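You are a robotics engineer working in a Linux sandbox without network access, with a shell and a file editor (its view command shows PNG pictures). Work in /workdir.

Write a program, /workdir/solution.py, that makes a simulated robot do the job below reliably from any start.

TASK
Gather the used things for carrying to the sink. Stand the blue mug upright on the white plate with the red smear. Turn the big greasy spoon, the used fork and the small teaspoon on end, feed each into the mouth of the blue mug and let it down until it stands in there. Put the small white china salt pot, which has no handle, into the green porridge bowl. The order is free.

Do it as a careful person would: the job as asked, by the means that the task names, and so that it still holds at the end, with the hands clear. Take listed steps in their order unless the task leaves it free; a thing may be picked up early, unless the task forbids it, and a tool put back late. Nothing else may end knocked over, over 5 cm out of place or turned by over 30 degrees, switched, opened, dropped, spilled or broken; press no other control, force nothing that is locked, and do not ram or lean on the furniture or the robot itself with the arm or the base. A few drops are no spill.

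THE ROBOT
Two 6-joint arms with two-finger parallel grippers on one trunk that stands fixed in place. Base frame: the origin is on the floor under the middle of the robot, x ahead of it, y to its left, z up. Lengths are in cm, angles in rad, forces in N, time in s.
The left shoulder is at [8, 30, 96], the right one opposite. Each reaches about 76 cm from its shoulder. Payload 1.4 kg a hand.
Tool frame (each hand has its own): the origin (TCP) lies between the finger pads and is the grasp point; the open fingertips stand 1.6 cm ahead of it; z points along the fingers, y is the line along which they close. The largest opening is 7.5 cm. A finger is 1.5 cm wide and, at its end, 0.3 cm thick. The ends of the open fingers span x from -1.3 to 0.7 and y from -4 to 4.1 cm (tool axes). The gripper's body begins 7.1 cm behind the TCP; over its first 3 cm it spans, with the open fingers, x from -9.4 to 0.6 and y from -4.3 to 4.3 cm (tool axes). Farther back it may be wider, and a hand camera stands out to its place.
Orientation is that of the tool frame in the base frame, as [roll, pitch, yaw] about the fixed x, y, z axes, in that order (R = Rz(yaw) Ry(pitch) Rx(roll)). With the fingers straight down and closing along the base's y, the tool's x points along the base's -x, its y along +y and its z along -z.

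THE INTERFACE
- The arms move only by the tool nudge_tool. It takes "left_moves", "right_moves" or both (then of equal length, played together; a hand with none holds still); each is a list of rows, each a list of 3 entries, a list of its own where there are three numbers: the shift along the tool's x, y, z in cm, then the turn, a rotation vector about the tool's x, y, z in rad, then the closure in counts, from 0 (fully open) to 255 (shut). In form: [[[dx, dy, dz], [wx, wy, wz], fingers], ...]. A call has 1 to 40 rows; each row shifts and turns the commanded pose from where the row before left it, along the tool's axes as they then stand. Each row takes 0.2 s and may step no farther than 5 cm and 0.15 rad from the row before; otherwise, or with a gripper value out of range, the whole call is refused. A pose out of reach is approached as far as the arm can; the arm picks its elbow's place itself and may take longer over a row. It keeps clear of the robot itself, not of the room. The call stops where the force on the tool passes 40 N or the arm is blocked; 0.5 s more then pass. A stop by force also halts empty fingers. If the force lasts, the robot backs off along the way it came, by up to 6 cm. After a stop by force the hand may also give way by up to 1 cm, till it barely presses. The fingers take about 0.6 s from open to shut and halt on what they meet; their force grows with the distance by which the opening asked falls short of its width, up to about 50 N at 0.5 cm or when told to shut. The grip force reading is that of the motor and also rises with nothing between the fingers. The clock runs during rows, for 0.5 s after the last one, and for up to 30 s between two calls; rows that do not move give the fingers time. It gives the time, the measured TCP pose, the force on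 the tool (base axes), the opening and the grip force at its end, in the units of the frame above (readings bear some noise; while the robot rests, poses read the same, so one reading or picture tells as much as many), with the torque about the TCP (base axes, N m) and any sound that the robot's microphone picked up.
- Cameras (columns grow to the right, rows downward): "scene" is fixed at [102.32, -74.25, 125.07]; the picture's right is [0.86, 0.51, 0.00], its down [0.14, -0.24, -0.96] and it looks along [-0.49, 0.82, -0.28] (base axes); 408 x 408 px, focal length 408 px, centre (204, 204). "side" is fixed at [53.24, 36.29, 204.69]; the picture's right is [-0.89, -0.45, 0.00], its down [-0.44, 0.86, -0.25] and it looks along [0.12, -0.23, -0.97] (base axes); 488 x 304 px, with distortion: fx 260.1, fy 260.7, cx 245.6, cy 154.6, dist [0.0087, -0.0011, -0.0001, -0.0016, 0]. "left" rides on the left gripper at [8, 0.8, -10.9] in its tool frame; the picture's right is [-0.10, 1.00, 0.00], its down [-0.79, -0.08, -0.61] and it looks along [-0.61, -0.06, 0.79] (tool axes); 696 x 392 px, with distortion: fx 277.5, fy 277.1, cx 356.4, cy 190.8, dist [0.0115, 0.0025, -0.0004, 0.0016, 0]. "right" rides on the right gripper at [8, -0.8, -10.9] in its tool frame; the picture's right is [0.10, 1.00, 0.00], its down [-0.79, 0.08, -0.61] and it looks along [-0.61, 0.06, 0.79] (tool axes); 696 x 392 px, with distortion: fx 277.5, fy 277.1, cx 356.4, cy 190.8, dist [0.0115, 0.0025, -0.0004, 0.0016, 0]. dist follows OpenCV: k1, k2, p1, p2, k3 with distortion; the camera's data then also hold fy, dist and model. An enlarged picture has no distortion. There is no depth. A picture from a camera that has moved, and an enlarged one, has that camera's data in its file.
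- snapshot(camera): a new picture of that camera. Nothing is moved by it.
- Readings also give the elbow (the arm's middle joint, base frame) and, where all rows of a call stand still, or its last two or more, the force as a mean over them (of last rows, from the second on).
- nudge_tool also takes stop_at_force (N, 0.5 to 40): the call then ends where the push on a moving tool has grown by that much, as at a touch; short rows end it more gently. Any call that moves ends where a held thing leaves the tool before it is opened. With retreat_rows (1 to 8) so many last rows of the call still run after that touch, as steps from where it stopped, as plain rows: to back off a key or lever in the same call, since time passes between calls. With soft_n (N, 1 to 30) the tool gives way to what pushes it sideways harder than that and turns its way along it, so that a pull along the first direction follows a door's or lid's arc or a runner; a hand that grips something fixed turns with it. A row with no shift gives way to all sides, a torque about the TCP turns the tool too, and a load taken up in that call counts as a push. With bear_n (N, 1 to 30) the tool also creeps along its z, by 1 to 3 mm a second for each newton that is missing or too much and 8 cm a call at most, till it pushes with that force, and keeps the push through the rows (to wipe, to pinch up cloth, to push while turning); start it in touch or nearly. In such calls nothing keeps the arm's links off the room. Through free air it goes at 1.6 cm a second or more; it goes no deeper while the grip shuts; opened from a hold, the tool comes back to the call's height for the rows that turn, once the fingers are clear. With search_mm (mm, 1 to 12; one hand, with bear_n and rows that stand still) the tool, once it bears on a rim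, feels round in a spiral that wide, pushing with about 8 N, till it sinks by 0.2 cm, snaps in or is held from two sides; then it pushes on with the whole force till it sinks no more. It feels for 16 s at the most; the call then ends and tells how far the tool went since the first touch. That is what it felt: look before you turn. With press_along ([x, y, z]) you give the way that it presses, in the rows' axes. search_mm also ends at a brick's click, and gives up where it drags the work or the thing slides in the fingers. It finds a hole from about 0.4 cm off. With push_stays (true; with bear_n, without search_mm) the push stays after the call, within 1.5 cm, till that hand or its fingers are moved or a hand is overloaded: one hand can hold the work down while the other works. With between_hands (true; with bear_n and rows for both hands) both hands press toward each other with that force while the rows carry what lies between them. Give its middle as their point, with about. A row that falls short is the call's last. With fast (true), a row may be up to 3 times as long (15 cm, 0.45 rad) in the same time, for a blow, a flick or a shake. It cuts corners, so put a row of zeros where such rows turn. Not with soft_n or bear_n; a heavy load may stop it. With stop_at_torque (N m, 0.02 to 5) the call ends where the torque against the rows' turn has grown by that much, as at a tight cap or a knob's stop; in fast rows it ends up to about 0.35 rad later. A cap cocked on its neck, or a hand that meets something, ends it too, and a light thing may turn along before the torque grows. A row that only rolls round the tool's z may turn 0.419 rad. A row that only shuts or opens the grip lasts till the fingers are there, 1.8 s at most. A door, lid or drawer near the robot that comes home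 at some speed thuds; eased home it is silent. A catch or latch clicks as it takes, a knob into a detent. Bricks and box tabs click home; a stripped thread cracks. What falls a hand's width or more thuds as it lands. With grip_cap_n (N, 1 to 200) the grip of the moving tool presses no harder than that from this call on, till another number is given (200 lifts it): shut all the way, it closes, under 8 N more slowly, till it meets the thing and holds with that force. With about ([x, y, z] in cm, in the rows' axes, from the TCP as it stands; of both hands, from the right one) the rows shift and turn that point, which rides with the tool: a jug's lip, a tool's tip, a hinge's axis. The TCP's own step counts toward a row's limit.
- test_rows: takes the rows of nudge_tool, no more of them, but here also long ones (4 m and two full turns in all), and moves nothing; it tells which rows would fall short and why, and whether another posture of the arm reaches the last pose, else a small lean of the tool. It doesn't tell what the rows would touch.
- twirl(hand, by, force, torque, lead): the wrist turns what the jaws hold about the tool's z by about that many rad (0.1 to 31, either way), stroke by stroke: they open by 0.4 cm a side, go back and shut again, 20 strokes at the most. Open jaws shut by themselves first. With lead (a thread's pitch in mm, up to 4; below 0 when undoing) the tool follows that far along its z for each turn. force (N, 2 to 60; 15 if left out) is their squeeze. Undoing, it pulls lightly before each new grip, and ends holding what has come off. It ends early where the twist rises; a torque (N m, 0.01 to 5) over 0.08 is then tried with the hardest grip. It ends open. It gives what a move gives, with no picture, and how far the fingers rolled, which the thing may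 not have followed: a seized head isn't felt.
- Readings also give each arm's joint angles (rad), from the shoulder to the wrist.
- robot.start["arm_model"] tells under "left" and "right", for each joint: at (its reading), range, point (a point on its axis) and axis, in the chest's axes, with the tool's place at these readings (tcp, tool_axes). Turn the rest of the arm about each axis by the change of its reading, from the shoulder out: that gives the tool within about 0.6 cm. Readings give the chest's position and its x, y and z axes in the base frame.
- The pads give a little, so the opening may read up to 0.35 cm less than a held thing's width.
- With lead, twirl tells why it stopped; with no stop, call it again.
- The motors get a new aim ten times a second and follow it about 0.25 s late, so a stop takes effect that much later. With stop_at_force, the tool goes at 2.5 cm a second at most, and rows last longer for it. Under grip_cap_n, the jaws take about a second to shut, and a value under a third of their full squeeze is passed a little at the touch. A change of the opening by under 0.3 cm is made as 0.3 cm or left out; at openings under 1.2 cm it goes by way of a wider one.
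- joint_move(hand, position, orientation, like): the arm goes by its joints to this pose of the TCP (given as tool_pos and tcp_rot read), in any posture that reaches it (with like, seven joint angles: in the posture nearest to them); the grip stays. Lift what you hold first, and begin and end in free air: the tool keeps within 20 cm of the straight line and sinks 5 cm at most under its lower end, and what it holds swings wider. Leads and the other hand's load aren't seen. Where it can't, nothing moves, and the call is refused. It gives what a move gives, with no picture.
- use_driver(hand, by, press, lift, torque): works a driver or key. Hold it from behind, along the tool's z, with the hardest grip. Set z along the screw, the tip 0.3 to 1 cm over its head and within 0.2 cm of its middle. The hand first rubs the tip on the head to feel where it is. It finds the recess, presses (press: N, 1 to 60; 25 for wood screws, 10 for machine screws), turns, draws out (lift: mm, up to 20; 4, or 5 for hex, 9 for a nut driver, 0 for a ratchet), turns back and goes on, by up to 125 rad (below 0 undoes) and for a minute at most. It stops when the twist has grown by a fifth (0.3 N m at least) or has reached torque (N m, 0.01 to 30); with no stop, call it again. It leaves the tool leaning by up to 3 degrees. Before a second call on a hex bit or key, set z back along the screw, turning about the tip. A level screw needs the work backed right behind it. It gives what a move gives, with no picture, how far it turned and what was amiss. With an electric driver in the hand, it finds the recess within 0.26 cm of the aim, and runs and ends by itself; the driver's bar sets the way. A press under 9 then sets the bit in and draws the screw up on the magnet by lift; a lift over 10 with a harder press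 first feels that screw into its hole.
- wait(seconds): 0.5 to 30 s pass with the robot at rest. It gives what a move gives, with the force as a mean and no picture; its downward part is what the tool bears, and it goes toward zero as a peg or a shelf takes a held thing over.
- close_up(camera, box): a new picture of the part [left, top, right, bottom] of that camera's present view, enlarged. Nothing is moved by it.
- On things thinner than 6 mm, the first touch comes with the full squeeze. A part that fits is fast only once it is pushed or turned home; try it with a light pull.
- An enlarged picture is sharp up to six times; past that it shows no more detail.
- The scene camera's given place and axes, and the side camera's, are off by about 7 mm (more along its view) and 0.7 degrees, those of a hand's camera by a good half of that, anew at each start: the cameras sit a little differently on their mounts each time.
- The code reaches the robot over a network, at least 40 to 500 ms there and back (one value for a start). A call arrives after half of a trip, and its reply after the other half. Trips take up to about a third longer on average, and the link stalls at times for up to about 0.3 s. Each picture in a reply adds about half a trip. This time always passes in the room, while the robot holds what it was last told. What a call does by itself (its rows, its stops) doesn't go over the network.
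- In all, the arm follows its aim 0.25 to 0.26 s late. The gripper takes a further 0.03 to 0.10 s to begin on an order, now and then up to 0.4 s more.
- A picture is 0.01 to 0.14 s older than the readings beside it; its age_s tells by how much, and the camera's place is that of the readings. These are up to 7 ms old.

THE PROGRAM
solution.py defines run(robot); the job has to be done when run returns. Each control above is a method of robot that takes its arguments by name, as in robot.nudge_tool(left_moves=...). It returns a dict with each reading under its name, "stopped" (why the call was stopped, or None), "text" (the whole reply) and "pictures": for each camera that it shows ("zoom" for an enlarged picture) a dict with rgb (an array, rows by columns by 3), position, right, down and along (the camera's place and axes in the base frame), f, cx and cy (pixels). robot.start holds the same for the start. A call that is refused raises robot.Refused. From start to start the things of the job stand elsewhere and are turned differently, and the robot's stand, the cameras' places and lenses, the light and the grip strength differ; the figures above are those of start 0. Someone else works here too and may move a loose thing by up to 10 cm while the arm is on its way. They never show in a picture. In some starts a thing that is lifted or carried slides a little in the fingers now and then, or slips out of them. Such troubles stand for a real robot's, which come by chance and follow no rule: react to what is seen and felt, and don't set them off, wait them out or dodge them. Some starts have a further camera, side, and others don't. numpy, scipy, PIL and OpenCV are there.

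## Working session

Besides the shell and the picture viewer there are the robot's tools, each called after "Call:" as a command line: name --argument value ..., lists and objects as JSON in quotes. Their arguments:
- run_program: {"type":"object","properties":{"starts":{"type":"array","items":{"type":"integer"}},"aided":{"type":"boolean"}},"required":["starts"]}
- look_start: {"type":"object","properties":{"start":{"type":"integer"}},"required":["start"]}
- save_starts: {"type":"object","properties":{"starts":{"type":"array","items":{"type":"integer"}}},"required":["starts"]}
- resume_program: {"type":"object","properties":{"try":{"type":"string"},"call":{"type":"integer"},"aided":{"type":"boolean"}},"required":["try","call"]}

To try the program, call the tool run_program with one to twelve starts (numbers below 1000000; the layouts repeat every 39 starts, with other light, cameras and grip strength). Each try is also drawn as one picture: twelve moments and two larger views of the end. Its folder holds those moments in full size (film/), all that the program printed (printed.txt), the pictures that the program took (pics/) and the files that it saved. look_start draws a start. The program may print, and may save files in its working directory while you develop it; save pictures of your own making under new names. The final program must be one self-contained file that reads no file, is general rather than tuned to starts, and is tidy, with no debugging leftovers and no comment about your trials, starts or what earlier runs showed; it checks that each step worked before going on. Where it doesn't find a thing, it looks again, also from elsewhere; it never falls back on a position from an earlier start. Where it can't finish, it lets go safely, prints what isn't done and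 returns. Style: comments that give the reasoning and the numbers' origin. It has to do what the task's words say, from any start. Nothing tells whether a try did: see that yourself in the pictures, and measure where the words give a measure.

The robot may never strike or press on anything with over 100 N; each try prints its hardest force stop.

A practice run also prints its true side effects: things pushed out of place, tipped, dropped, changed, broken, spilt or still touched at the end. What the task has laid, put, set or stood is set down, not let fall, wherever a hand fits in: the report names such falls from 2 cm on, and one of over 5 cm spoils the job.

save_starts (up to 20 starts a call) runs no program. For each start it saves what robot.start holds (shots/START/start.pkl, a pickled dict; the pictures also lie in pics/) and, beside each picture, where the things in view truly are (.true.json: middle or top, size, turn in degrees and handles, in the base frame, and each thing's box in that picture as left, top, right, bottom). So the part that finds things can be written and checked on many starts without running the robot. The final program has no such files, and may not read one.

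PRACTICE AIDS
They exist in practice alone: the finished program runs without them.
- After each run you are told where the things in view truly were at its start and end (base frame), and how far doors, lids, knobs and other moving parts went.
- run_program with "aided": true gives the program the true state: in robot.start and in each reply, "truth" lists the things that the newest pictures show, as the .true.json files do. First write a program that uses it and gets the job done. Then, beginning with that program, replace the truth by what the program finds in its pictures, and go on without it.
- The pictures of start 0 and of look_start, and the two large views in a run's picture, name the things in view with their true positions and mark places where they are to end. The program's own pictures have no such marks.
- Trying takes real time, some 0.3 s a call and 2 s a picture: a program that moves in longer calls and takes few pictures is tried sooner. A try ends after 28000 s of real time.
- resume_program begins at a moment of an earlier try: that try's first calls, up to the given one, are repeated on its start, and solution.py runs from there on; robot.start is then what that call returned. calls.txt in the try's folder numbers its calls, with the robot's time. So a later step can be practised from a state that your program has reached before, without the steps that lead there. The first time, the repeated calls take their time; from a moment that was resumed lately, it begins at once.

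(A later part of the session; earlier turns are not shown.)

```bash
cd /workdir; cat parts/70_holds.py parts/80_job.py
```

```text
# --------------------------------------------------------------------------------------------
# Ways to hold the things
#
# `tools` maps points of the unit cube to tool poses and their costs; `heading` is the way the
# hand comes, as a bearing in the thing's frame. The jaws come at `opening`, and have the thing
# if they halt within `widths`. `slack` is how far it may have shifted and turned in them, in
# the tool's axes.
# --------------------------------------------------------------------------------------------

class Hold:
    @staticmethod
    def seats(thing, grasp, gap):
        """The frame in which the thing may have slipped, and the likely ways for it to sit."""
        return Pose(), [grasp]

    @classmethod
    def spare(cls, tools, distance):
        """The room between the open hand and whatever a function gives the distance from."""
        balls = carry_balls(tools, hand_balls(cls.opening))
        return (distance(balls[..., :3]) - balls[..., 3]).min(-1)


class RimHold(Hold):
    """The mug is wider than the jaws open, so they pinch its wall, to the left or the right."""

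    opening, widths, lift = 3.2, (0.15, 1.9), 3.8
    slack = [0.8, 0.5, 0.8, 0.15, 0.2, 0.15]

    @staticmethod
    def tools(thing, pose, heading, ground, u):
        yaw, tilt, side = heading + span(u[:, 0], -1.3, 1.3), span(u[:, 1], 0.3, 1.22), np.sign(u[:, 2] - 0.5)
        # The flat inner pad spans a chord of 3.9 cm. The flatter the hand, the less deep it dips.
        front, slope = 1.9 - 1.45 * tilt, np.tan(tilt + 0.095)
        depth = np.minimum(2.3, (3.9 - front) / slope)
        corner = vec((depth * slope - front) / 2, 3.4 * side, thing.height - depth)
        tools = pose * Pose(R=rot(2, yaw)) * placed(pointing(0, tilt), [0.47, 0, 1.57], corner)
        from_handle = np.abs(wrap(yaw + side * np.pi / 2))
        return tools, (np.maximum(tilt - 0.6, 0) / 0.5) ** 2 + barrier((from_handle - 0.7) / 0.15)

    @staticmethod
    def way_out(tools, poses):
        return 4.0 * poses.R[..., 2]


class EarHold(Hold):
    """A pinch on the mug's handle: enough to draw it nearer, or to swing it round where it lies."""

    opening, widths, lift = 3.2, (0.4, 2.7), 0.5

    @classmethod
    def tools(cls, thing, pose, heading, ground, u):
        # Of a standing mug, only the handle's upper half can be reached, and only from above.
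        last, tilt, roll = (len(thing.bar) - 2, 2.6, np.pi) if pose.toppled else (6, 1.55, 1.6)
        k = (u[:, 0] * (last - 0.01)).astype(int) + 1
        R = pointing(heading + span(u[:, 1], -0.9, 0.9), span(u[:, 2], 0.6, tilt))
        tools = placed(R @ rot(2, span(u[:, 3], -roll, roll)), [-0.3, 0, 0.5 + 0.5 * pose.toppled], thing.bar[k])
        askew = (tools.R[..., 1] * (thing.bar[k + 1] - thing.bar[k - 1])).sum(-1) / 2
        return pose * tools, (askew / 0.3) ** 2 + barrier(cls.spare(tools, thing.distance) / 0.3)

    @staticmethod
    def way_out(tools, poses):
        return -4.0 * tools.R[..., 2]

    @staticmethod
    def drawn(tools, inward, u):
        """Where the hand goes to with the mug: it slides toward the arm, and may turn."""
        slides = rot(2, inward + span(u[:, 0], -1.2, 1.2))[..., 0] * span(u[:, 1:2], 4, 14)
        return Pose(tools.p + slides, rot(2, span(u[:, 2], -2, 2)) @ tools.R)


class Rake(Hold):
    """For a far mug with its handle turned away, which nothing can pinch.

    The shut fingers lie flat beside it, one over the other, and push it aside with their straight
    edge while they draw back. It rolls along them, which brings its handle 0.75 rad round.
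    They push 5.3 cm up: the hand sags by 1.5 cm on the way, and from 6.5 cm on the mug would tip.
    """

    opening, widths, lift = 0.0, (-1.0, 0.5), 0.0

    @classmethod
    def tools(cls, thing, pose, heading, ground, u):
        side = np.sign(u[:, 0] - 0.5)
        R = pointing(0, span(u[:, 1], 1.1, 1.55)) @ rot(2, -side * np.pi / 2)
        tools = placed(R, [0.8, 0, -1.6], vec(-0.35, side * thing.radius, 5.3))
        tools = Pose(R=rot(2, heading - side * span(u[:, 2], 0, 0.4))) * tools
        spare = cls.spare(tools, lambda points: ball_distance(points, thing.balls[-len(thing.bar):]))
        return pose * tools, 3 + 3 * np.cos(0.75 * side - heading) + barrier(spare / 0.5)

    @staticmethod
    def way_out(tools, poses):
        return -2.0 * tools.R[..., 0] - 2.0 * tools.R[..., 2]

    @staticmethod
    def drawn(tools, inward, u):
        return tools.shifted(tools.R @ [7.0, 0, -4.5] * [1, 1, 0])


class BellyHold(Hold):
    """The pot just fits between the jaws, with 0.2 cm a side to spare at its belly.

    The lower they take it, the farther it can slide before it is lost; the higher, the flatter
    the hand can lie, and the farther it reaches. It is too round for a turn to show or matter.
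    """

    opening, widths, lift = FULL_GAP, (4.8, 7.35), 3.0
    slack = [1.0, 0.3, 1.0, 0.02, 0.1, 0.02]

    @staticmethod
    def tools(thing, pose, heading, ground, u):
        # A pot that lies may be taken either way round, and also from the side of its foot.
        yaw, tilt = heading + span(u[:, 0], -1.3, 1.3), span(u[:, 1], 0, np.where(pose.toppled, 2.7, 1.4))
        height = span(u[:, 2], 4.9, 6.8) - np.interp(tilt, [1.4, 2.0], [0, 2.6])
        R = pointing(0, tilt) @ rot(2, np.pi * (pose.toppled & (u[:, 3] > 0.5)))
        tools = pose * Pose(R=rot(2, yaw)) * placed(R, [-0.1, 0, 0.9], vec(0, 0, height))
        return tools, 1.5 * u[:, 2] ** 2 + 0.2 * tilt

    @staticmethod
    def way_out(tools, poses):
        return 2.0 * UP - 4.0 * tools.R[..., 2]


class HandleHold(Hold):
    """Cutlery is taken across its handle, with the fingertips down on what it lies on."""

    opening, widths, lift = 2.8, (0.04, 1.8), 4.0
    slack = [1.6, 0.3, 0.6, 0.15, 0.3, 0.06]
    TIPS = np.array([[x, y, z] for x, z in ((0.47, 1.57), (-0.2, 1.68), (-0.9, 1.23)) for y in (-1.5, 1.5)])

    @classmethod
    def tools(cls, thing, pose, heading, ground, u):
        point = pose(thing.point(span(u[:, :1], -0.75, 0.1) * thing.size))[:, 0]
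        pitch, roll = span(u[:, 1], -0.9, 0.9), span(u[:, 2], -0.5, 0.5)
        R = rot(2, pose.yaw) @ rot(0, roll) @ pointing(np.pi * (u[:, 3] > 0.5), pitch)
        floor = ground(point[:, None] + R[:, None, :, 1] * [[-1.8], [0], [1.8]]).max(-1)
        # The handle comes to lie between the pads, as far above their ends as above the floor.
        height, lowest = point[:, 2] - floor, (R[:, 2] @ cls.TIPS.T).min(-1)
        tools = placed(R, vec(-0.2, 0, (height + lowest + 0.2 * R[:, 2, 0]) / R[:, 2, 2]), point)
        # Jaws that lean sideways must still reach below the handle with the higher finger.
        bite = np.minimum(height, 1.7) - 1.5 * np.abs(np.sin(roll))
        cost = barrier(bite / 0.25) + (pitch / 0.9) ** 2 + np.maximum(height - 2.5, 0) ** 2
        # From a roll of about 0.3 rad on, they tip the handle over. And the head is too wide for them.
        head = thing.balls[thing.balls[:, 0] > 0.35 * thing.size][::3]
        cost += (roll / 0.22) ** 2 + barrier(cls.spare(pose.inv() * tools, lambda at: ball_distance(at, head)) / 0.3)
        # Over the plate the plan stops short, and touch does the rest.
        return tools.shifted(np.outer(floor > COUNTER, 0.9 * UP)), cost + 0.7 * (floor > COUNTER)

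    @staticmethod
    def way_out(tools, poses):
        return 1.5 * UP - 3.0 * tools.R[..., 2]

    @staticmethod
    def seats(thing, grasp, gap):
        """A gap as small as the handle's thickness means that it has tipped over, either way."""
        x = grasp.inv()(np.array([[-0.3, 0, 0.8]]))[0, 0]
        rise = (thing.point(x + 1) - thing.point(x - 1))[2] / 2
        grip = Pose(thing.point(x), rot(1, -np.arctan(rise)))
        held = grasp * grip
        frame = Pose(held.p * [1, 0, 1], rot(1, -np.arctan2(held.R[2, 0], held.R[0, 0])))
        if gap > thing.THICKNESS + 0.05:
            return frame, [grasp.shifted(frame.p - held.p)]
        return frame, [frame * Pose(R=rot(0, way * np.pi / 2)) * grip.inv() for way in (1, -1)]


HOLDS = {MUG: RimHold, POT: BellyHold, TEASPOON: HandleHold, FORK: HandleHold, SPOON: HandleHold}


# --------------------------------------------------------------------------------------------
# Planning the grasps
# --------------------------------------------------------------------------------------------

WORKABLE = 9.0  # Plans that cost more than this have a joint or a clearance at its limit.


class Planner(Workplace):
    """A plan is a point of the unit cube. Its stops are the places that the hand passes:
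    each has tool poses, an opening, and the thing's poses if that needs room too."""

    def strain(self, arm, thing, cost, stops, home_stops=()):
        """Adds the cost of joints near their limits and of tight room to that of some plans.

        Room is costly to test, so that only the likelier plans are. Only at a thing's home may
        the hand go among the handles in the mug, where it slowly feels its way.
        """
        room, wary = self.room(arm, without=thing, partner_at=[PARKED]), len(stops) * (thing is not MUG)
        stops = [*stops, *home_stops]
        solved = [arm.ik(tools) for tools, _, _ in stops]
        cost = cost + barrier(np.min([margin for _, margin in solved], 0) / 0.04)
        likely = np.argsort(cost + 2 * RANDOM.random(len(cost)))[:250]
        hand, load = np.full((2, len(likely)), np.inf)
        for k, ((q, _), (_, gap, poses)) in enumerate(zip(solved, stops)):
            hand = np.minimum(hand, self.hand_room(arm, room, q[likely], gap, TIP_COUNT))
            if k < wary:
                hand = np.minimum(hand, self.sheaf_room(arm.balls(q[likely], gap)))
            if poses is not None:
                load = np.minimum(load, room.clearance(carry_balls(poses[likely], thing.balls), len(thing.balls)))
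        total = cost + 1000
        total[likely] = cost[likely] + barrier(hand / 0.5) + barrier(load / 0.4)
        return total

    def picking(self, arm, thing, hold, pose, u):
        """Tool poses for taking a thing up, their costs, and the stops on the way."""
        # The hand comes from the arm's side, or from above if the thing lies on its side.
        coming = np.where(np.asarray(pose.toppled)[..., None], -UP, pose.p - arm.base)
        tools, cost = hold.tools(thing, pose, bearing((coming[..., None, :] @ pose.R)[..., 0, :]), self.ground, u)
        if thing in VESSELS:  # Beside a toppled thing, jaws that are not level may dig in.
            spare = hold.spare(tools, lambda points: points[..., 2] - pose(thing.hull)[..., 2].min(-1)[..., None])
            cost = cost + pose.toppled * ((tools.R[:, 2, 1] / 0.5) ** 2 + barrier(spare / 0.4))
        ways = (0, hold.way_out(tools, pose), hold.lift * UP)
        return tools, cost, [(tools.shifted(way), hold.opening, None) for way in ways]

    @staticmethod
    def lowering(hold, grasps, goals, ways):
        """The stops on the way to some goals, and on the way out."""
        tools = goals * grasps.inv()
        stops = [(tools.shifted(way), hold.opening, None) for way in (0, hold.way_out(tools, goals))]
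        return stops + [(tools.shifted(way), hold.widths[0] + 1, goals.shifted(way)) for way in ways]

    def homing(self, thing, hold, grasps, u):
        """Poses for a thing in its home and 3 cm over its rim, their costs, and the stops on the way."""
        home = HOMES[thing]
        floor, rise = self.poses[home].p + home.floor * UP, (home.height - home.floor + 3) * UP
        off = vec(*span(u[:, :2], -1, 1).T, 0)
        if thing in VESSELS:
            # Leaning a little, or off the middle, brings a far home within reach. The bowl's
            # bottom is flat for 0.9 cm around the pot's foot, and then rises by one in two.
            room, slope, lean = (1.5, 0, 0.08) if thing is MUG else (2.5, 0.5, 0.26)
            leans, off = Pose.of(vec(0, 0, 0, *span(u[:, 2:4], -lean, lean).T, 0)), room * off
            raised = 0.8 * thing.radius * np.sin(leans.tilt) + slope * np.maximum(norm(off) - 0.9, 0)
            goals = (leans * standing([0, 0], 0, span(u[:, 4], -4, 4))).shifted(floor + off + vec(0, 0, raised))
            cost = (norm(off) / 1.6) ** 2 + (leans.tilt / lean) ** 2
            ways = [UP + share * (rise - UP + 0.8 * off) for share in (0, 0.4, 0.7, 1)]
        else:
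            # Head down, or its weight would lever a long piece out over the rim. All lean away
            # from the robot, and each stands nearer than the last, so that they nest.
            swerve, lean = span(u[:, 2], -1.0, 1.0), span(u[:, 3], 0.1, 0.45)
            away = rot(2, bearing(floor) + swerve)
            foot = off * [1.2, 1.5, 0] - [0.3 + 0.9 * len(self.in_mug), 0, 0]
            goals = placed(away @ rot(1, lean + np.pi / 2) @ rot(0, span(u[:, 4], -4, 4)),
                           thing.point(thing.size), floor + (away @ foot[..., None])[..., 0])
            cost = swerve ** 2 + ((lean - 0.25) / 0.25) ** 2 + 0.7 * off[:, 0] ** 2
            for spot in self.tried:
                cost += 5 * np.exp(-(norm(goals(thing.tip)[:, 0] - spot) / 1.3) ** 2)
            ways = [1.6 * UP, 4 * UP, 7.5 * UP, rise]
        return goals, goals.shifted(ways[-1]), cost, self.lowering(hold, grasps, goals, ways)

    def direct_cost(self, arm, thing, pose, u):
        """The cost of taking a thing up and straight to its home; a plan has nine numbers."""
        tools, pick_cost, pick_stops = self.picking(arm, thing, HOLDS[thing], pose, u[:, :4])
        home_cost, home_stops = self.homing(thing, HOLDS[thing], tools.inv() * pose, u[:, 4:])[2:]
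        return self.strain(arm, thing, pick_cost + home_cost, pick_stops, home_stops)

    def plan_grasp(self, thing):
        """Arm and tool pose that lead straight home, or else any that take the thing up, or None."""
        pose, hold, plans = self.poses[thing], HOLDS[thing], []
        for arm in self.arms:
            cost, u = optimise(lambda u: self.strain(arm, thing, *self.picking(arm, thing, hold, pose, u)[1:]), 4)
            if cost < WORKABLE:
                plans.append((cost + 6, arm, u))  # Putting down and taking anew is worth 6.
                cost, u = optimise(lambda u: self.direct_cost(arm, thing, pose, u), 9)
                plans += [(cost, arm, u[:4])] * bool(cost < WORKABLE)
        if not plans:
            return None
        _, arm, u = min(plans, key=lambda plan: plan[0])
        return arm, self.picking(arm, thing, hold, pose, u[None])[0][0]

    def plan_draw(self):
        """Arm, hold, and first and last tool pose that make the mug easier to take up, or None."""
        pose = self.poses[MUG]

        def drawing(arm, hold, u):
            tools, cost, stops = self.picking(arm, MUG, hold, pose, u[:, :4])
            ends, grasps = hold.drawn(tools, bearing(arm.base - pose.p), u[:, 4:]), tools.inv() * pose
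            drawn = ends * grasps
            out = (drawn.p - arm.base) * [1, 1, 0]
            # The rim is easy to take within 66 cm, and if a mug that lies turns it to the arm.
            cost += np.maximum(norm(out) - 66, 0) / 2 + 4 * (drawn.R[..., 2] * out).sum(-1) / norm(out)
            cost += norm(ends.p - tools.p) / 20 + norm((ends * tools.inv()).turn()) / 2
            on_way = [tools.towards(ends, share) for share in (0.25, 0.5, 0.75)]
            stops += [(each, hold.opening, each * grasps) for each in on_way]
            stops += self.lowering(hold, grasps, drawn, [0])
            return self.strain(arm, MUG, cost, stops), tools, ends

        plans = [(*optimise(lambda u: drawing(arm, hold, u)[0], 7), arm, hold)
                 for arm in self.arms for hold in ([EarHold] if pose.toppled else [EarHold, Rake])]
        cost, u, arm, hold = min(plans, key=lambda plan: plan[0])
        if cost > 1.5 * WORKABLE:
            return None
        _, tools, ends = drawing(arm, hold, u[None])
        return arm, hold, tools[0], ends[0]

    def plan_slide(self, arm, thing, pose):
        """The shortest level move after which a thing can be lifted: it may lie under the plate's rim."""
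        slides = vec(*grid(np.arange(-4, 4.1, 0.5), np.arange(-4, 4.1, 0.5)), 0)
        balls = carry_balls(pose.shifted(slides[:, None] + np.arange(1.3, 3.5, 0.5)[:, None] * UP), thing.balls)
        room = self.room(arm, near=100, partner_at=[PARKED])
        clearance = room.clearance(balls, len(thing.balls)).min(-1)
        reachable = arm.ik(arm.pose.shifted(slides))[1] > 0
        return slides[(norm(slides) + 10 * np.maximum(0.9 - clearance, 0) - 20 * reachable).argmin()]

    def plan_homing(self, arm, guess=None):
        """Cost, plan, and the poses in and over its home, for a load as it is held."""

        def homing(u):
            goals, aboves, cost, stops = self.homing(arm.load, arm.hold, arm.grasp, u)
            return self.strain(arm, arm.load, cost, [], stops), goals, aboves

        cost, u = optimise(lambda u: homing(u)[0], 5, guess)
        _, goals, aboves = homing(u[None])
        return cost, u, goals[0], aboves[0]

    def plan_rest(self, arm):
        """A pose on bare worktop for a load, from which one of the hands can take it home."""
        thing, here = arm.load, (arm.pose * arm.grasp).p
        cells = np.ones(MAP.shape[:2], bool)
        cells[tuple(map_cell(self.stone).astype(int).T[::-1])] = False
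        unknown = (ndimage.distance_transform_edt(cells) / MAP_SCALE).astype(np.float32)

        def resting(u, attitude, taker):
            rests = standing(here[:2] + span(u[:, :2], -30, 30), COUNTER, span(u[:, 2], -4, 4)) * attitude
            if not taker:  # Held askew, a thing may have to be put down askew.
                roll = np.pi if thing in CUTLERY else 0.3
                rests = rests * Pose(R=rot(1, span(u[:, 3], -0.3, 0.3)) @ rot(0, span(u[:, 4], -roll, roll)))
            if not taker or attitude.toppled:
                rests = rests.shifted(vec(0, 0, COUNTER - rests(thing.hull)[..., 2].min(-1)))
            under = rests(thing.hull[::5])
            # Spots that were matched lie about 1.5 cm apart wherever the stone is bare.
            cost = np.maximum(sample(unknown, map_cell(under)) - 1.5, 0).mean(1) + rests.p[:, 2] - COUNTER
            cost += np.maximum(self.off_stone(under).max(1) + 2, 0) + norm(rests.p - here) / 60 + rests.tilt
            cost = self.strain(arm, thing, cost, self.lowering(arm.hold, arm.grasp, rests, (0, 4 * UP)))
            if taker:
                likely, unlikely = np.split(np.argsort(cost), [250])
                cost[likely] += self.direct_cost(taker, thing, rests[likely], u[likely, 3:])
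                cost[unlikely] += 1000
            else:  # The nearer it lies, the more ways there are to take it again.
                cost += np.maximum(self.reach(rests.p) - 40, 0) / 8
            return cost, rests

        # What lay toppled may be put down as it lay, only turned to suit the hand better.
        attitudes = [Pose()] + [Pose(R=arm.taken_from.R)] * bool(arm.taken_from.toppled)
        for takers, size in ((self.arms, 12), ([None], 5)):
            plans = [(*optimise(lambda u: resting(u, attitude, taker)[0], size), attitude, taker)
                     for attitude in attitudes for taker in takers]
            cost, u, attitude, taker = min(plans, key=lambda plan: plan[0])
            if cost < 2 * WORKABLE:
                return resting(u[None], attitude, taker)[1][0]
        raise Setback(f"there is no place to put the {thing.name} down")
```

```bash
cd /workdir; cat parts/90_run.py; cat dev/wrap.py dev/exp7.py dev/exp9.py
```

```text
# --------------------------------------------------------------------------------------------
# The job
# --------------------------------------------------------------------------------------------

TRIES = 9  # For each thing. Putting it down to take it anew counts as one.
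SEARCHES = 3  # A thing that so many searches all over the worktop have missed is given up.


class Job(Planner):
    def is_home(self, thing):
        if thing in CUTLERY:
            return thing in self.in_mug
        known, home = self.known(), HOMES[thing]
        if thing not in known or home not in known or (thing is MUG and known[MUG].toppled):
            return False
        # Up to 3.3 cm from the middle, the mug is on the plate's flat and the pot in the bowl.
        return norm((thing.level_frame(known[thing]).p - known[home].p)[:2]) < 3.3

    def take_hold(self, arm, thing, hold, tool):
        """Closes in on a thing and shuts the jaws on it.

        It may have been moved meanwhile, so there is a look from a safe height, and a last one
        from 4 cm off.
        """
        planned = self.poses[thing]
        way_out = hold.way_out(tool, planned)
        before = arm.ik(tool.shifted(way_out))[0]
        arm.open_to(hold.opening)
        rising = self.rising(arm, before)
        self.watch(arm, [rising[-1], before], planned(thing.hull))
        if len(rising) > 2:
            self.travel(arm, rising[-1])
            self.confirm(thing, self.glance(planned(thing.hull)))
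        self.travel(arm, before)
        arm.settle(tool.shifted(way_out), 0.5)
        seen = self.confirm(thing, self.glance(planned(thing.hull), arm))
        if thing in VESSELS and not planned.toppled:
            tool = tool.shifted(seen.p - planned.p)
        else:
            moved = (seen if thing in VESSELS else self.poses[thing]) * planned.inv()
            tool = Pose((moved * tool).p, rot(2, moved.turn()[2]) @ tool.R)
        arm.settle(tool.shifted(way_out), 0.25)
        arm.hold, arm.grasp = hold, tool.inv() * seen
        self.missing.add(thing)  # From here on a mishap may shift it.
        if thing in VESSELS:
            arm.move(tool.shifted(0.4 * way_out), 0.3)  # A stretched arm first lags by up to 2 cm.
            arm.move(tool)
            arm.open_to(0)
        else:
            arm.move(tool.shifted(1.2 * UP))
            arm.touch_down(2, 1.8, then=[1.8, 1.8, 1.8, 0, 0, 0, 0])
        if not arm.grips():
            raise Setback(f"the {thing.name} is not between the jaws")
        arm.load, arm.grasp, arm.taken_from = thing, arm.pose.inv() * seen, self.poses.pop(thing)
        self.missing.discard(thing)

    def pick_up(self, arm, thing, tool):
        self.take_hold(arm, thing, HOLDS[thing], tool)
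        tool = arm.pose
        slide = self.plan_slide(arm, thing, tool * arm.grasp) if thing in CUTLERY else np.zeros(3)
        if slide.any():
            arm.move(tool.shifted(slide + 0.3 * UP), 0.3)
        arm.move(tool.shifted(slide + arm.hold.lift * UP), 0.4)  # The load makes the arm sag by over 1 cm.
        self.measure_load(arm, self.glance((arm.pose * arm.grasp)(thing.hull), arm))

    def draw_mug(self, arm, hold, tool, end):
        self.take_hold(arm, MUG, hold, tool)
        raised = arm.pose.shifted(hold.lift * UP)  # Just enough to take its weight off the worktop.
        arm.move(raised, 0.4)
        arm.glide(Pose(raised.p + end.p - tool.p, (end * tool.inv() * raised).R), 0.7)
        if hold.lift:
            arm.touch_down(3, hold.lift + 0.5)
        self.release(arm, COUNTER)

    def measure_load(self, arm, views):
        """Finds how the load sits in the jaws; it may have slid or turned in them."""
        thing, tool, fits = arm.load, arm.pose, []
        if not arm.grips():
            raise Setback(f"the {thing.name} is no longer between the jaws")
        frame, guesses = arm.hold.seats(thing, arm.grasp, arm.gap)
        for guess in guesses:
            for widen in (1, 2.5):
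                for view in views:
                    view.locate()
                pose, score = track(thing, tool * guess, views, widen * np.array(arm.hold.slack), tool * frame)
                fits.append((score - 0.02 * (widen - 1), pose, [view.pose for view in views]))
                if score > CLEAR + 0.05:
                    break
        score, pose, places = max(fits, key=lambda fit: fit[0])
        for view, place in zip(views, places):
            view.pose = place
        if score > SURE:
            arm.grasp = tool.inv() * pose
        elif thing in CUTLERY:  # China cannot have moved far while the jaws' gap is right.
            raise Setback(f"the {thing.name} cannot be made out in the hand")

    def lower(self, arm, goal, feel, short):
        """Lowers the load, the last `feel` cm by touch. It may come to bear up to `short` too high."""
        thing, above = arm.load, arm.pose
        arm.move(goal.shifted(feel * UP) * arm.grasp.inv(), 0.25)
        for force in (3, 4) if thing is MUG else (1, 2):  # The mug weighs about 3 N.
            arm.touch_down(force, feel)
            feel = (arm.pose * arm.grasp).p[2] - goal.p[2]
            if feel < 0.5:
                break
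        if feel > short:  # It bears on something else, unless it has slid down in the jaws.
            self.measure_load(arm, self.glance(goal(thing.hull), arm))
            if (arm.pose * arm.grasp).p[2] - goal.p[2] > short:
                arm.glide(above)
                raise Setback(f"the {thing.name} does not go down far enough")

    def release(self, arm, height):
        """Lets go of the load, and notes it as standing there at a height."""
        thing, pose, arm.load = arm.load, arm.pose * arm.grasp, None
        self.poses[thing] = standing(pose.p, height, pose.yaw)
        self.missing.add(thing)
        arm.let_go()

    def lay_aside(self, arm):
        thing, goal = arm.load, self.plan_rest(arm)
        above = goal.shifted(4 * UP)
        self.watch(arm, [arm.ik(above * arm.grasp.inv())[0]], goal(thing.hull))
        self.carry(arm, above)
        self.lower(arm, goal, 2.5, 2.5)
        self.release(arm, COUNTER)
        if goal.toppled:
            self.poses[thing] = goal
        self.confirm(thing, self.glance(goal(thing.hull), arm))

    def put_in(self, arm):
        """Takes the load over its home, measures both there, and lets it down."""
        thing, home = arm.load, HOMES[arm.load]
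        cost, plan, goal, above = self.plan_homing(arm)
        for look in range(4):
            if cost > 1.4 * WORKABLE:  # With some grace, as each look changes the cost a little.
                return self.lay_aside(arm)
            if look and norm(above(thing.hull) - (arm.pose * arm.grasp)(thing.hull)).max() < 1.5:
                break
            scene = np.vstack([self.poses[home](home.hull), above(thing.hull)])
            if look == 0:
                self.watch(arm, [arm.ik(pose * arm.grasp.inv())[0] for pose in (goal, above)], scene)
            self.carry(arm, above)
            arm.settle(above * arm.grasp.inv(), 0.4)
            views = self.glance(scene, arm)
            self.measure_load(arm, views)
            self.confirm(home, views)
            cost, plan, goal, above = self.plan_homing(arm, plan)
        else:
            raise Setback(f"the {thing.name} does not stay put in the hand")
        arm.settle(above * arm.grasp.inv(), 0.25)
        if thing in VESSELS:
            self.lower(arm, goal, 2.0, 1.5)
        else:
            # A head may lodge on those that are in already. Then other spots are tried, with more grace.
            self.tried.append(goal(thing.tip)[0])
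            self.lower(arm, goal, 7.0, min(1.0 + 0.5 * len(self.tried), 3.5))
            self.tried.clear()
        self.release(arm, self.poses[home].p[2] + home.floor)
        self.rise(arm)
        after = self.glance(np.vstack([self.poses[home](home.hull), goal(thing.hull)]), arm)
        self.confirm(thing if thing in VESSELS else MUG, after)
        if thing in CUTLERY:
            still = ([view for view in group if view.source is not arm] for group in (after, views))
            self.find_in_mug(thing, goal.yaw + np.pi, *still)

    def bring(self, thing, misses):
        """One try at bringing a thing home, or at least nearer to that."""
        arm = next((arm for arm in self.arms if arm.load), None)
        if arm and misses >= 2:
            return self.lay_aside(arm)
        for each in (HOMES[thing], thing):
            if each in self.missing:
                self.seek(each)
        if self.is_home(thing):
            return
        if arm and thing in CUTLERY and not self.is_home(MUG):
            return self.lay_aside(arm)
        if arm is None:
            grasp = self.plan_grasp(thing)
            if grasp is None:
                if thing is MUG and (draw := self.plan_draw()):
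                    return self.draw_mug(*draw)
                self.missing.add(thing)  # It may have been seen wrongly.
                self.fruitless[thing] += 1
                raise Setback(f"no hand gets at the {thing.name}")
            arm, tool = grasp
            self.pick_up(arm, thing, tool)
        self.put_in(arm)

    def recover(self):
        """After a setback: notes a load that has slipped out, and takes empty hands out of the way."""
        for arm in self.arms:
            if arm.load:
                arm.open_to(0)
                if not arm.grips() or arm.hold is not HOLDS[arm.load]:
                    self.release(arm, COUNTER)
            elif arm.hold:
                arm.let_go()
        for arm in self.arms:
            if not arm.load:
                self.withdraw(arm)

    def finish(self):
        """Empties the hands and takes them clear, then looks whether the china is still in place."""
        for arm in self.arms:
            if arm.load and not self.attempt(self.lay_aside, arm) and arm.load:
                self.attempt(arm.touch_down, 2, 10)  # The last resort: down onto whatever is below.
                self.attempt(self.release, arm, COUNTER)
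            self.attempt(self.withdraw, arm)
        for thing in (POT, MUG):
            if self.is_home(thing):
                views = self.glance(np.vstack([self.poses[each](each.hull) for each in (thing, HOMES[thing])]))
                self.attempt(self.confirm, thing, views)

    def attempt(self, step, *arguments):
        try:
            step(*arguments)
            return True
        except Setback as setback:
            print(f"Setback: {setback}.")
        try:
            self.recover()
        except Setback as setback:
            print(f"Setback: {setback}.")
        return False

    def work(self):
        tries, misses = dict.fromkeys(HOMES, TRIES), 0

        def to_do():
            # The mug is carried best while it is empty, so the cutlery waits for it.
            return [thing for thing, home in HOMES.items() if tries[thing] > 0 and not self.is_home(thing)
                    and max(self.fruitless[thing], self.fruitless[home]) < SEARCHES
                    and (home is not MUG or self.is_home(MUG))]

        while to_do():
            thing = next((arm.load for arm in self.arms if arm.load), to_do()[0])
            tries[thing] -= 1
            misses = 0 if self.attempt(self.bring, thing, misses) else misses + 1
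            if not any(arm.load for arm in self.arms):
                misses = 0
            if not to_do() or tries[thing] <= 0:
                self.finish()


def run(robot):
    job = Job(robot)
    if job.attempt(job.survey) or job.attempt(job.survey):
        job.work()
    for thing, home in HOMES.items():
        if not job.is_home(thing):
            print(f"Not done: the {thing.name} has not been put {'on' if home is PLATE else 'into'} the {home.name}.")


# ======== development wrapper ========
import pickle, time, traceback, os
LOG = open('log.txt', 'w', buffering=1)
np.set_printoptions(suppress=True, linewidth=200)
def log(*a):
    print(*[np.round(x, 2) if isinstance(x, (float, np.ndarray, np.floating)) else x for x in a], file=LOG)
class Recorder:
    def __init__(self, robot, drop=(), start=None, offset=0):
        self.robot, self.Refused, self.tape, self.truth, self.offset = robot, robot.Refused, [], {}, offset
        start = start or robot.start
        self.start = dict(start, offset=offset); self.start['pictures'] = {k: v for k, v in start['pictures'].items() if k not in drop}
        self.note(robot.start)
    def note(self, r):
        for t in r.get('truth') or []: self.truth[t['name']] = t
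    def __getattr__(self, name):
        def call(**k):
            if len(self.tape) > 750: raise RuntimeError('call budget')
            try: r = getattr(self.robot, name)(**k)
            except self.Refused as e:
                log('   REFUSED', name, e); self.tape.append((name, k, {})); raise
            self.tape.append((name, k, dict(r, pictures={c: dict(p, rgb=cv2.imencode('.png', p['rgb'])[1]) for c, p in r.get('pictures', {}).items()}))); self.note(r)
            odd = [l[:150] for l in r['text'].split('\n') if ':' not in l[:24] and 'joints allow' not in l and name == 'nudge_tool']
            if odd or r['stopped']: log('   !!', self.n(), r['stopped'], odd)
            return r
        return call
    def n(self): return len(self.tape) + self.offset
    def save(self):
        pickle.dump((self.start, self.tape), open('tape.pkl', 'wb'))
ALL = {t.name: t for t in VESSELS + CUTLERY}
NAMES = {MUG:'used mug',PLATE:'used side plate',BOWL:'porridge bowl',POT:'china salt pot',COFFEE:'mug of coffee',SPOON:'greasy spoon',FORK:'used fork',TEASPOON:'teaspoon'}
def ps(p): return '[%.2f %.2f %.2f y%.0f t%.1f]' % (*p.p, np.degrees(p.yaw), np.degrees(p.tilt))
def fmt(x):
    if isinstance(x, Pose): return ps(x) if x.p.ndim == 1 else 'poses'
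    if hasattr(x, 'name'): return x.name
    if isinstance(x, type): return x.__name__
    if isinstance(x, (tuple, list)): return '(' + ' '.join(fmt(y) for y in x[:6]) + ')'
    if isinstance(x, dict): return '{' + ' '.join(fmt(k) + ':' + fmt(v) for k, v in x.items()) + '}'
    if isinstance(x, (float, np.floating)): return '%.2f' % x
    if isinstance(x, np.ndarray): return str(np.round(x, 2)) if x.size < 10 else 'arr'
    if isinstance(x, View): return x.source.name[:2]
    if isinstance(x, (int, str, bool, np.bool_)) or x is None: return str(x)
    return type(x).__name__
DEPTH = [0]; REC = [None]
def traced(cls, *names, after=None):
    for name in names:
        def make(f, name):
            def g(self, *a, **k):
                d = '  ' * DEPTH[0]; DEPTH[0] += 1; n0 = REC[0].n()
                try: r = f(self, *a, **k)
                except Setback as e:
                    log(d + '%d %s%s SETBACK %s' % (n0, name, fmt(a), e)); raise
                finally: DEPTH[0] -= 1
                log(d + '%d-%d %s%s%s %s' % (n0, REC[0].n(), name, fmt(a), '' if r is None else ' -> ' + fmt(r), after(self, *a) if after else ''))
                return r
            return g
        if hasattr(cls, name): setattr(cls, name, make(getattr(cls, name), name))
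def checkpoint(w, tag=''):
    skip = ('link', 'arms', 'cameras', 'places')
    def enc(x):
        if isinstance(x, Pose): return ('P', np.array(x.p), np.array(x.R))
        if isinstance(x, (Vessel, Cutlery)): return ('T', x.name)
        if isinstance(x, type): return ('C', x.__name__)
        if isinstance(x, dict): return ('D', [(enc(k), enc(v)) for k, v in x.items()])
        if isinstance(x, (list, set)): return ('L' if isinstance(x, list) else 'S', [enc(v) for v in x])
        return ('V', x)
    st = dict(w=enc({k: v for k, v in vars(w).items() if k not in skip}), start=REC[0].start, n=REC[0].n(), readings={k: v for k, v in w.link.readings.items() if k != 'pictures'},
              src={s.name: enc({k: v for k, v in vars(s).items() if k not in ('link', 'overview')}) for s in w.arms + w.cameras})
    pickle.dump(st, open('ck_%d.pkl' % REC[0].n(), 'wb')); log('CHECKPOINT', REC[0].n(), tag)
def restore(robot, path):
    st = pickle.load(open(path, 'rb'))
    def dec(x):
        return {'P': lambda: Pose(x[1], x[2]), 'T': lambda: ALL[x[1]], 'C': lambda: globals()[x[1]], 'D': lambda: {dec(k): dec(v) for k, v in x[1]}, 'L': lambda: [dec(v) for v in x[1]], 'S': lambda: {dec(v) for v in x[1]}, 'V': lambda: x[1]}[x[0]]()
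    REC[0] = rec = Recorder(robot, start=st['start'], offset=st['n']); w = Job(rec); vars(w).update(dec(st['w']))
    for s in w.arms + w.cameras: vars(s).update(dec(st['src'][s.name]))
    w.link.readings = st['readings']
    return w
MID = {MUG: (1.9, 0, 4.72), COFFEE: (1.9, 0, 4.72), PLATE: (0, 0, 1), BOWL: (0, 0, 3.4), POT: (0, 0, 3.7), FORK: (0, 0, 1.1), SPOON: (0, 0, .9), TEASPOON: (0, 0, .7)}
def truth_of(thing, pose=None):
    t = REC[0].truth.get(NAMES[thing])
    if t and pose: return 'ERR %s y%s t%s' % ((pose(np.array([MID[thing]]))[0] - t['centre']).round(1), t['yaw'], t.get('tilt'))
    return '' if not t else 'TRUE %s y%s t%s' % (t['centre'], t['yaw'], t.get('tilt'))
traced(Arm, 'touch_down', after=lambda s, *a: 'at %s gap %.2f' % (ps(s.pose), s.gap))
traced(Arm, 'settle', after=lambda s, goal, *a: 'off %s %.1f' % ((s.pose.p - goal.p).round(2), np.degrees(norm((s.pose.inv() * goal).turn()))))
def _fim(self, thing, way, views, before=(), f=Job.find_in_mug):
    QUIET[0] = 1; f(self, thing, way, views, before); QUIET[0] = 0
    if thing in self.in_mug:
        p = self.poses[MUG] * self.in_mug[thing]; log('  ' * DEPTH[0] + 'in mug %.2f before %.2f' % (_presence0(thing, p, views), _presence0(thing, p, before)), truth_of(thing, p))
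    else: log('NOT IN MUG', thing.name, truth_of(thing))
Job.find_in_mug = _fim; _presence0 = presence
traced(Job, 'plan_grasp', 'plan_draw', 'take_hold', 'draw_mug', 'finish', 'plan_slide', 'plan_rest', 'pick_up', 'put_in', 'lay_aside', 'seek', 'watch', 'withdraw', 'recover')
traced(Job, 'plan_homing')
traced(Job, 'survey', after=lambda s: fmt(s.poses) + ' missing ' + fmt(list(s.missing)))
traced(Job, 'lower', after=lambda s, arm, *a: 'gap %.2f' % arm.gap)
LAST = [0]
def _presence(shape, pose, views, f=presence):
    LAST[0] = r = f(shape, pose, views)
    if not QUIET[0]: log('  ' * DEPTH[0] + 'presence', shape.name, ps(pose), r, ' '.join('%s:%.2f' % (v.source.name[:2], f(shape, pose, [v])) for v in views) if len(views) < 5 else '', truth_of(shape, pose))
    return r
presence = _presence; QUIET = [0]
traced(Job, 'measure_load', after=lambda s, arm, v: 'grasp p%s r%s gap %.2f' % (arm.grasp.p.round(2), np.degrees(arm.grasp.turn()).round(), arm.gap))
def _bring(self, thing, misses, f=Job.bring):
    checkpoint(self, thing.name); f(self, thing, misses)
    log('BROUGHT', thing.name, self.is_home(thing), 't', self.link.readings['t'], truth_of(thing), )
Job.bring = _bring
_print = print
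def print(*a, **k):
    _print(*a, **k)
    if not k: _print('PRINT', *a, file=LOG)
_run = run
def run(robot):
    t0 = time.time()
    try:
        if RESUME: restore(robot, RESUME).work()
        else:
            REC[0] = Recorder(robot, drop=DROP); _run(REC[0])
    except Exception:
        log(traceback.format_exc()); _print('CRASH')
    log('END', REC[0].n(), 'calls', time.time() - t0, 's real', time.process_time(), 's cpu'); REC[0].save()
RESUME, DROP = None, ()
log(os.getcwd())
def run(robot, f=run):
    global DROP
    if int(robot.start['pictures']['scene']['rgb'].sum()) % 2: DROP = ('side',)
    log('DROP', DROP); f(robot)
RESUME='/workdir/runs/017_start90/ck_377.pkl'
RANDOM.random(777)
```

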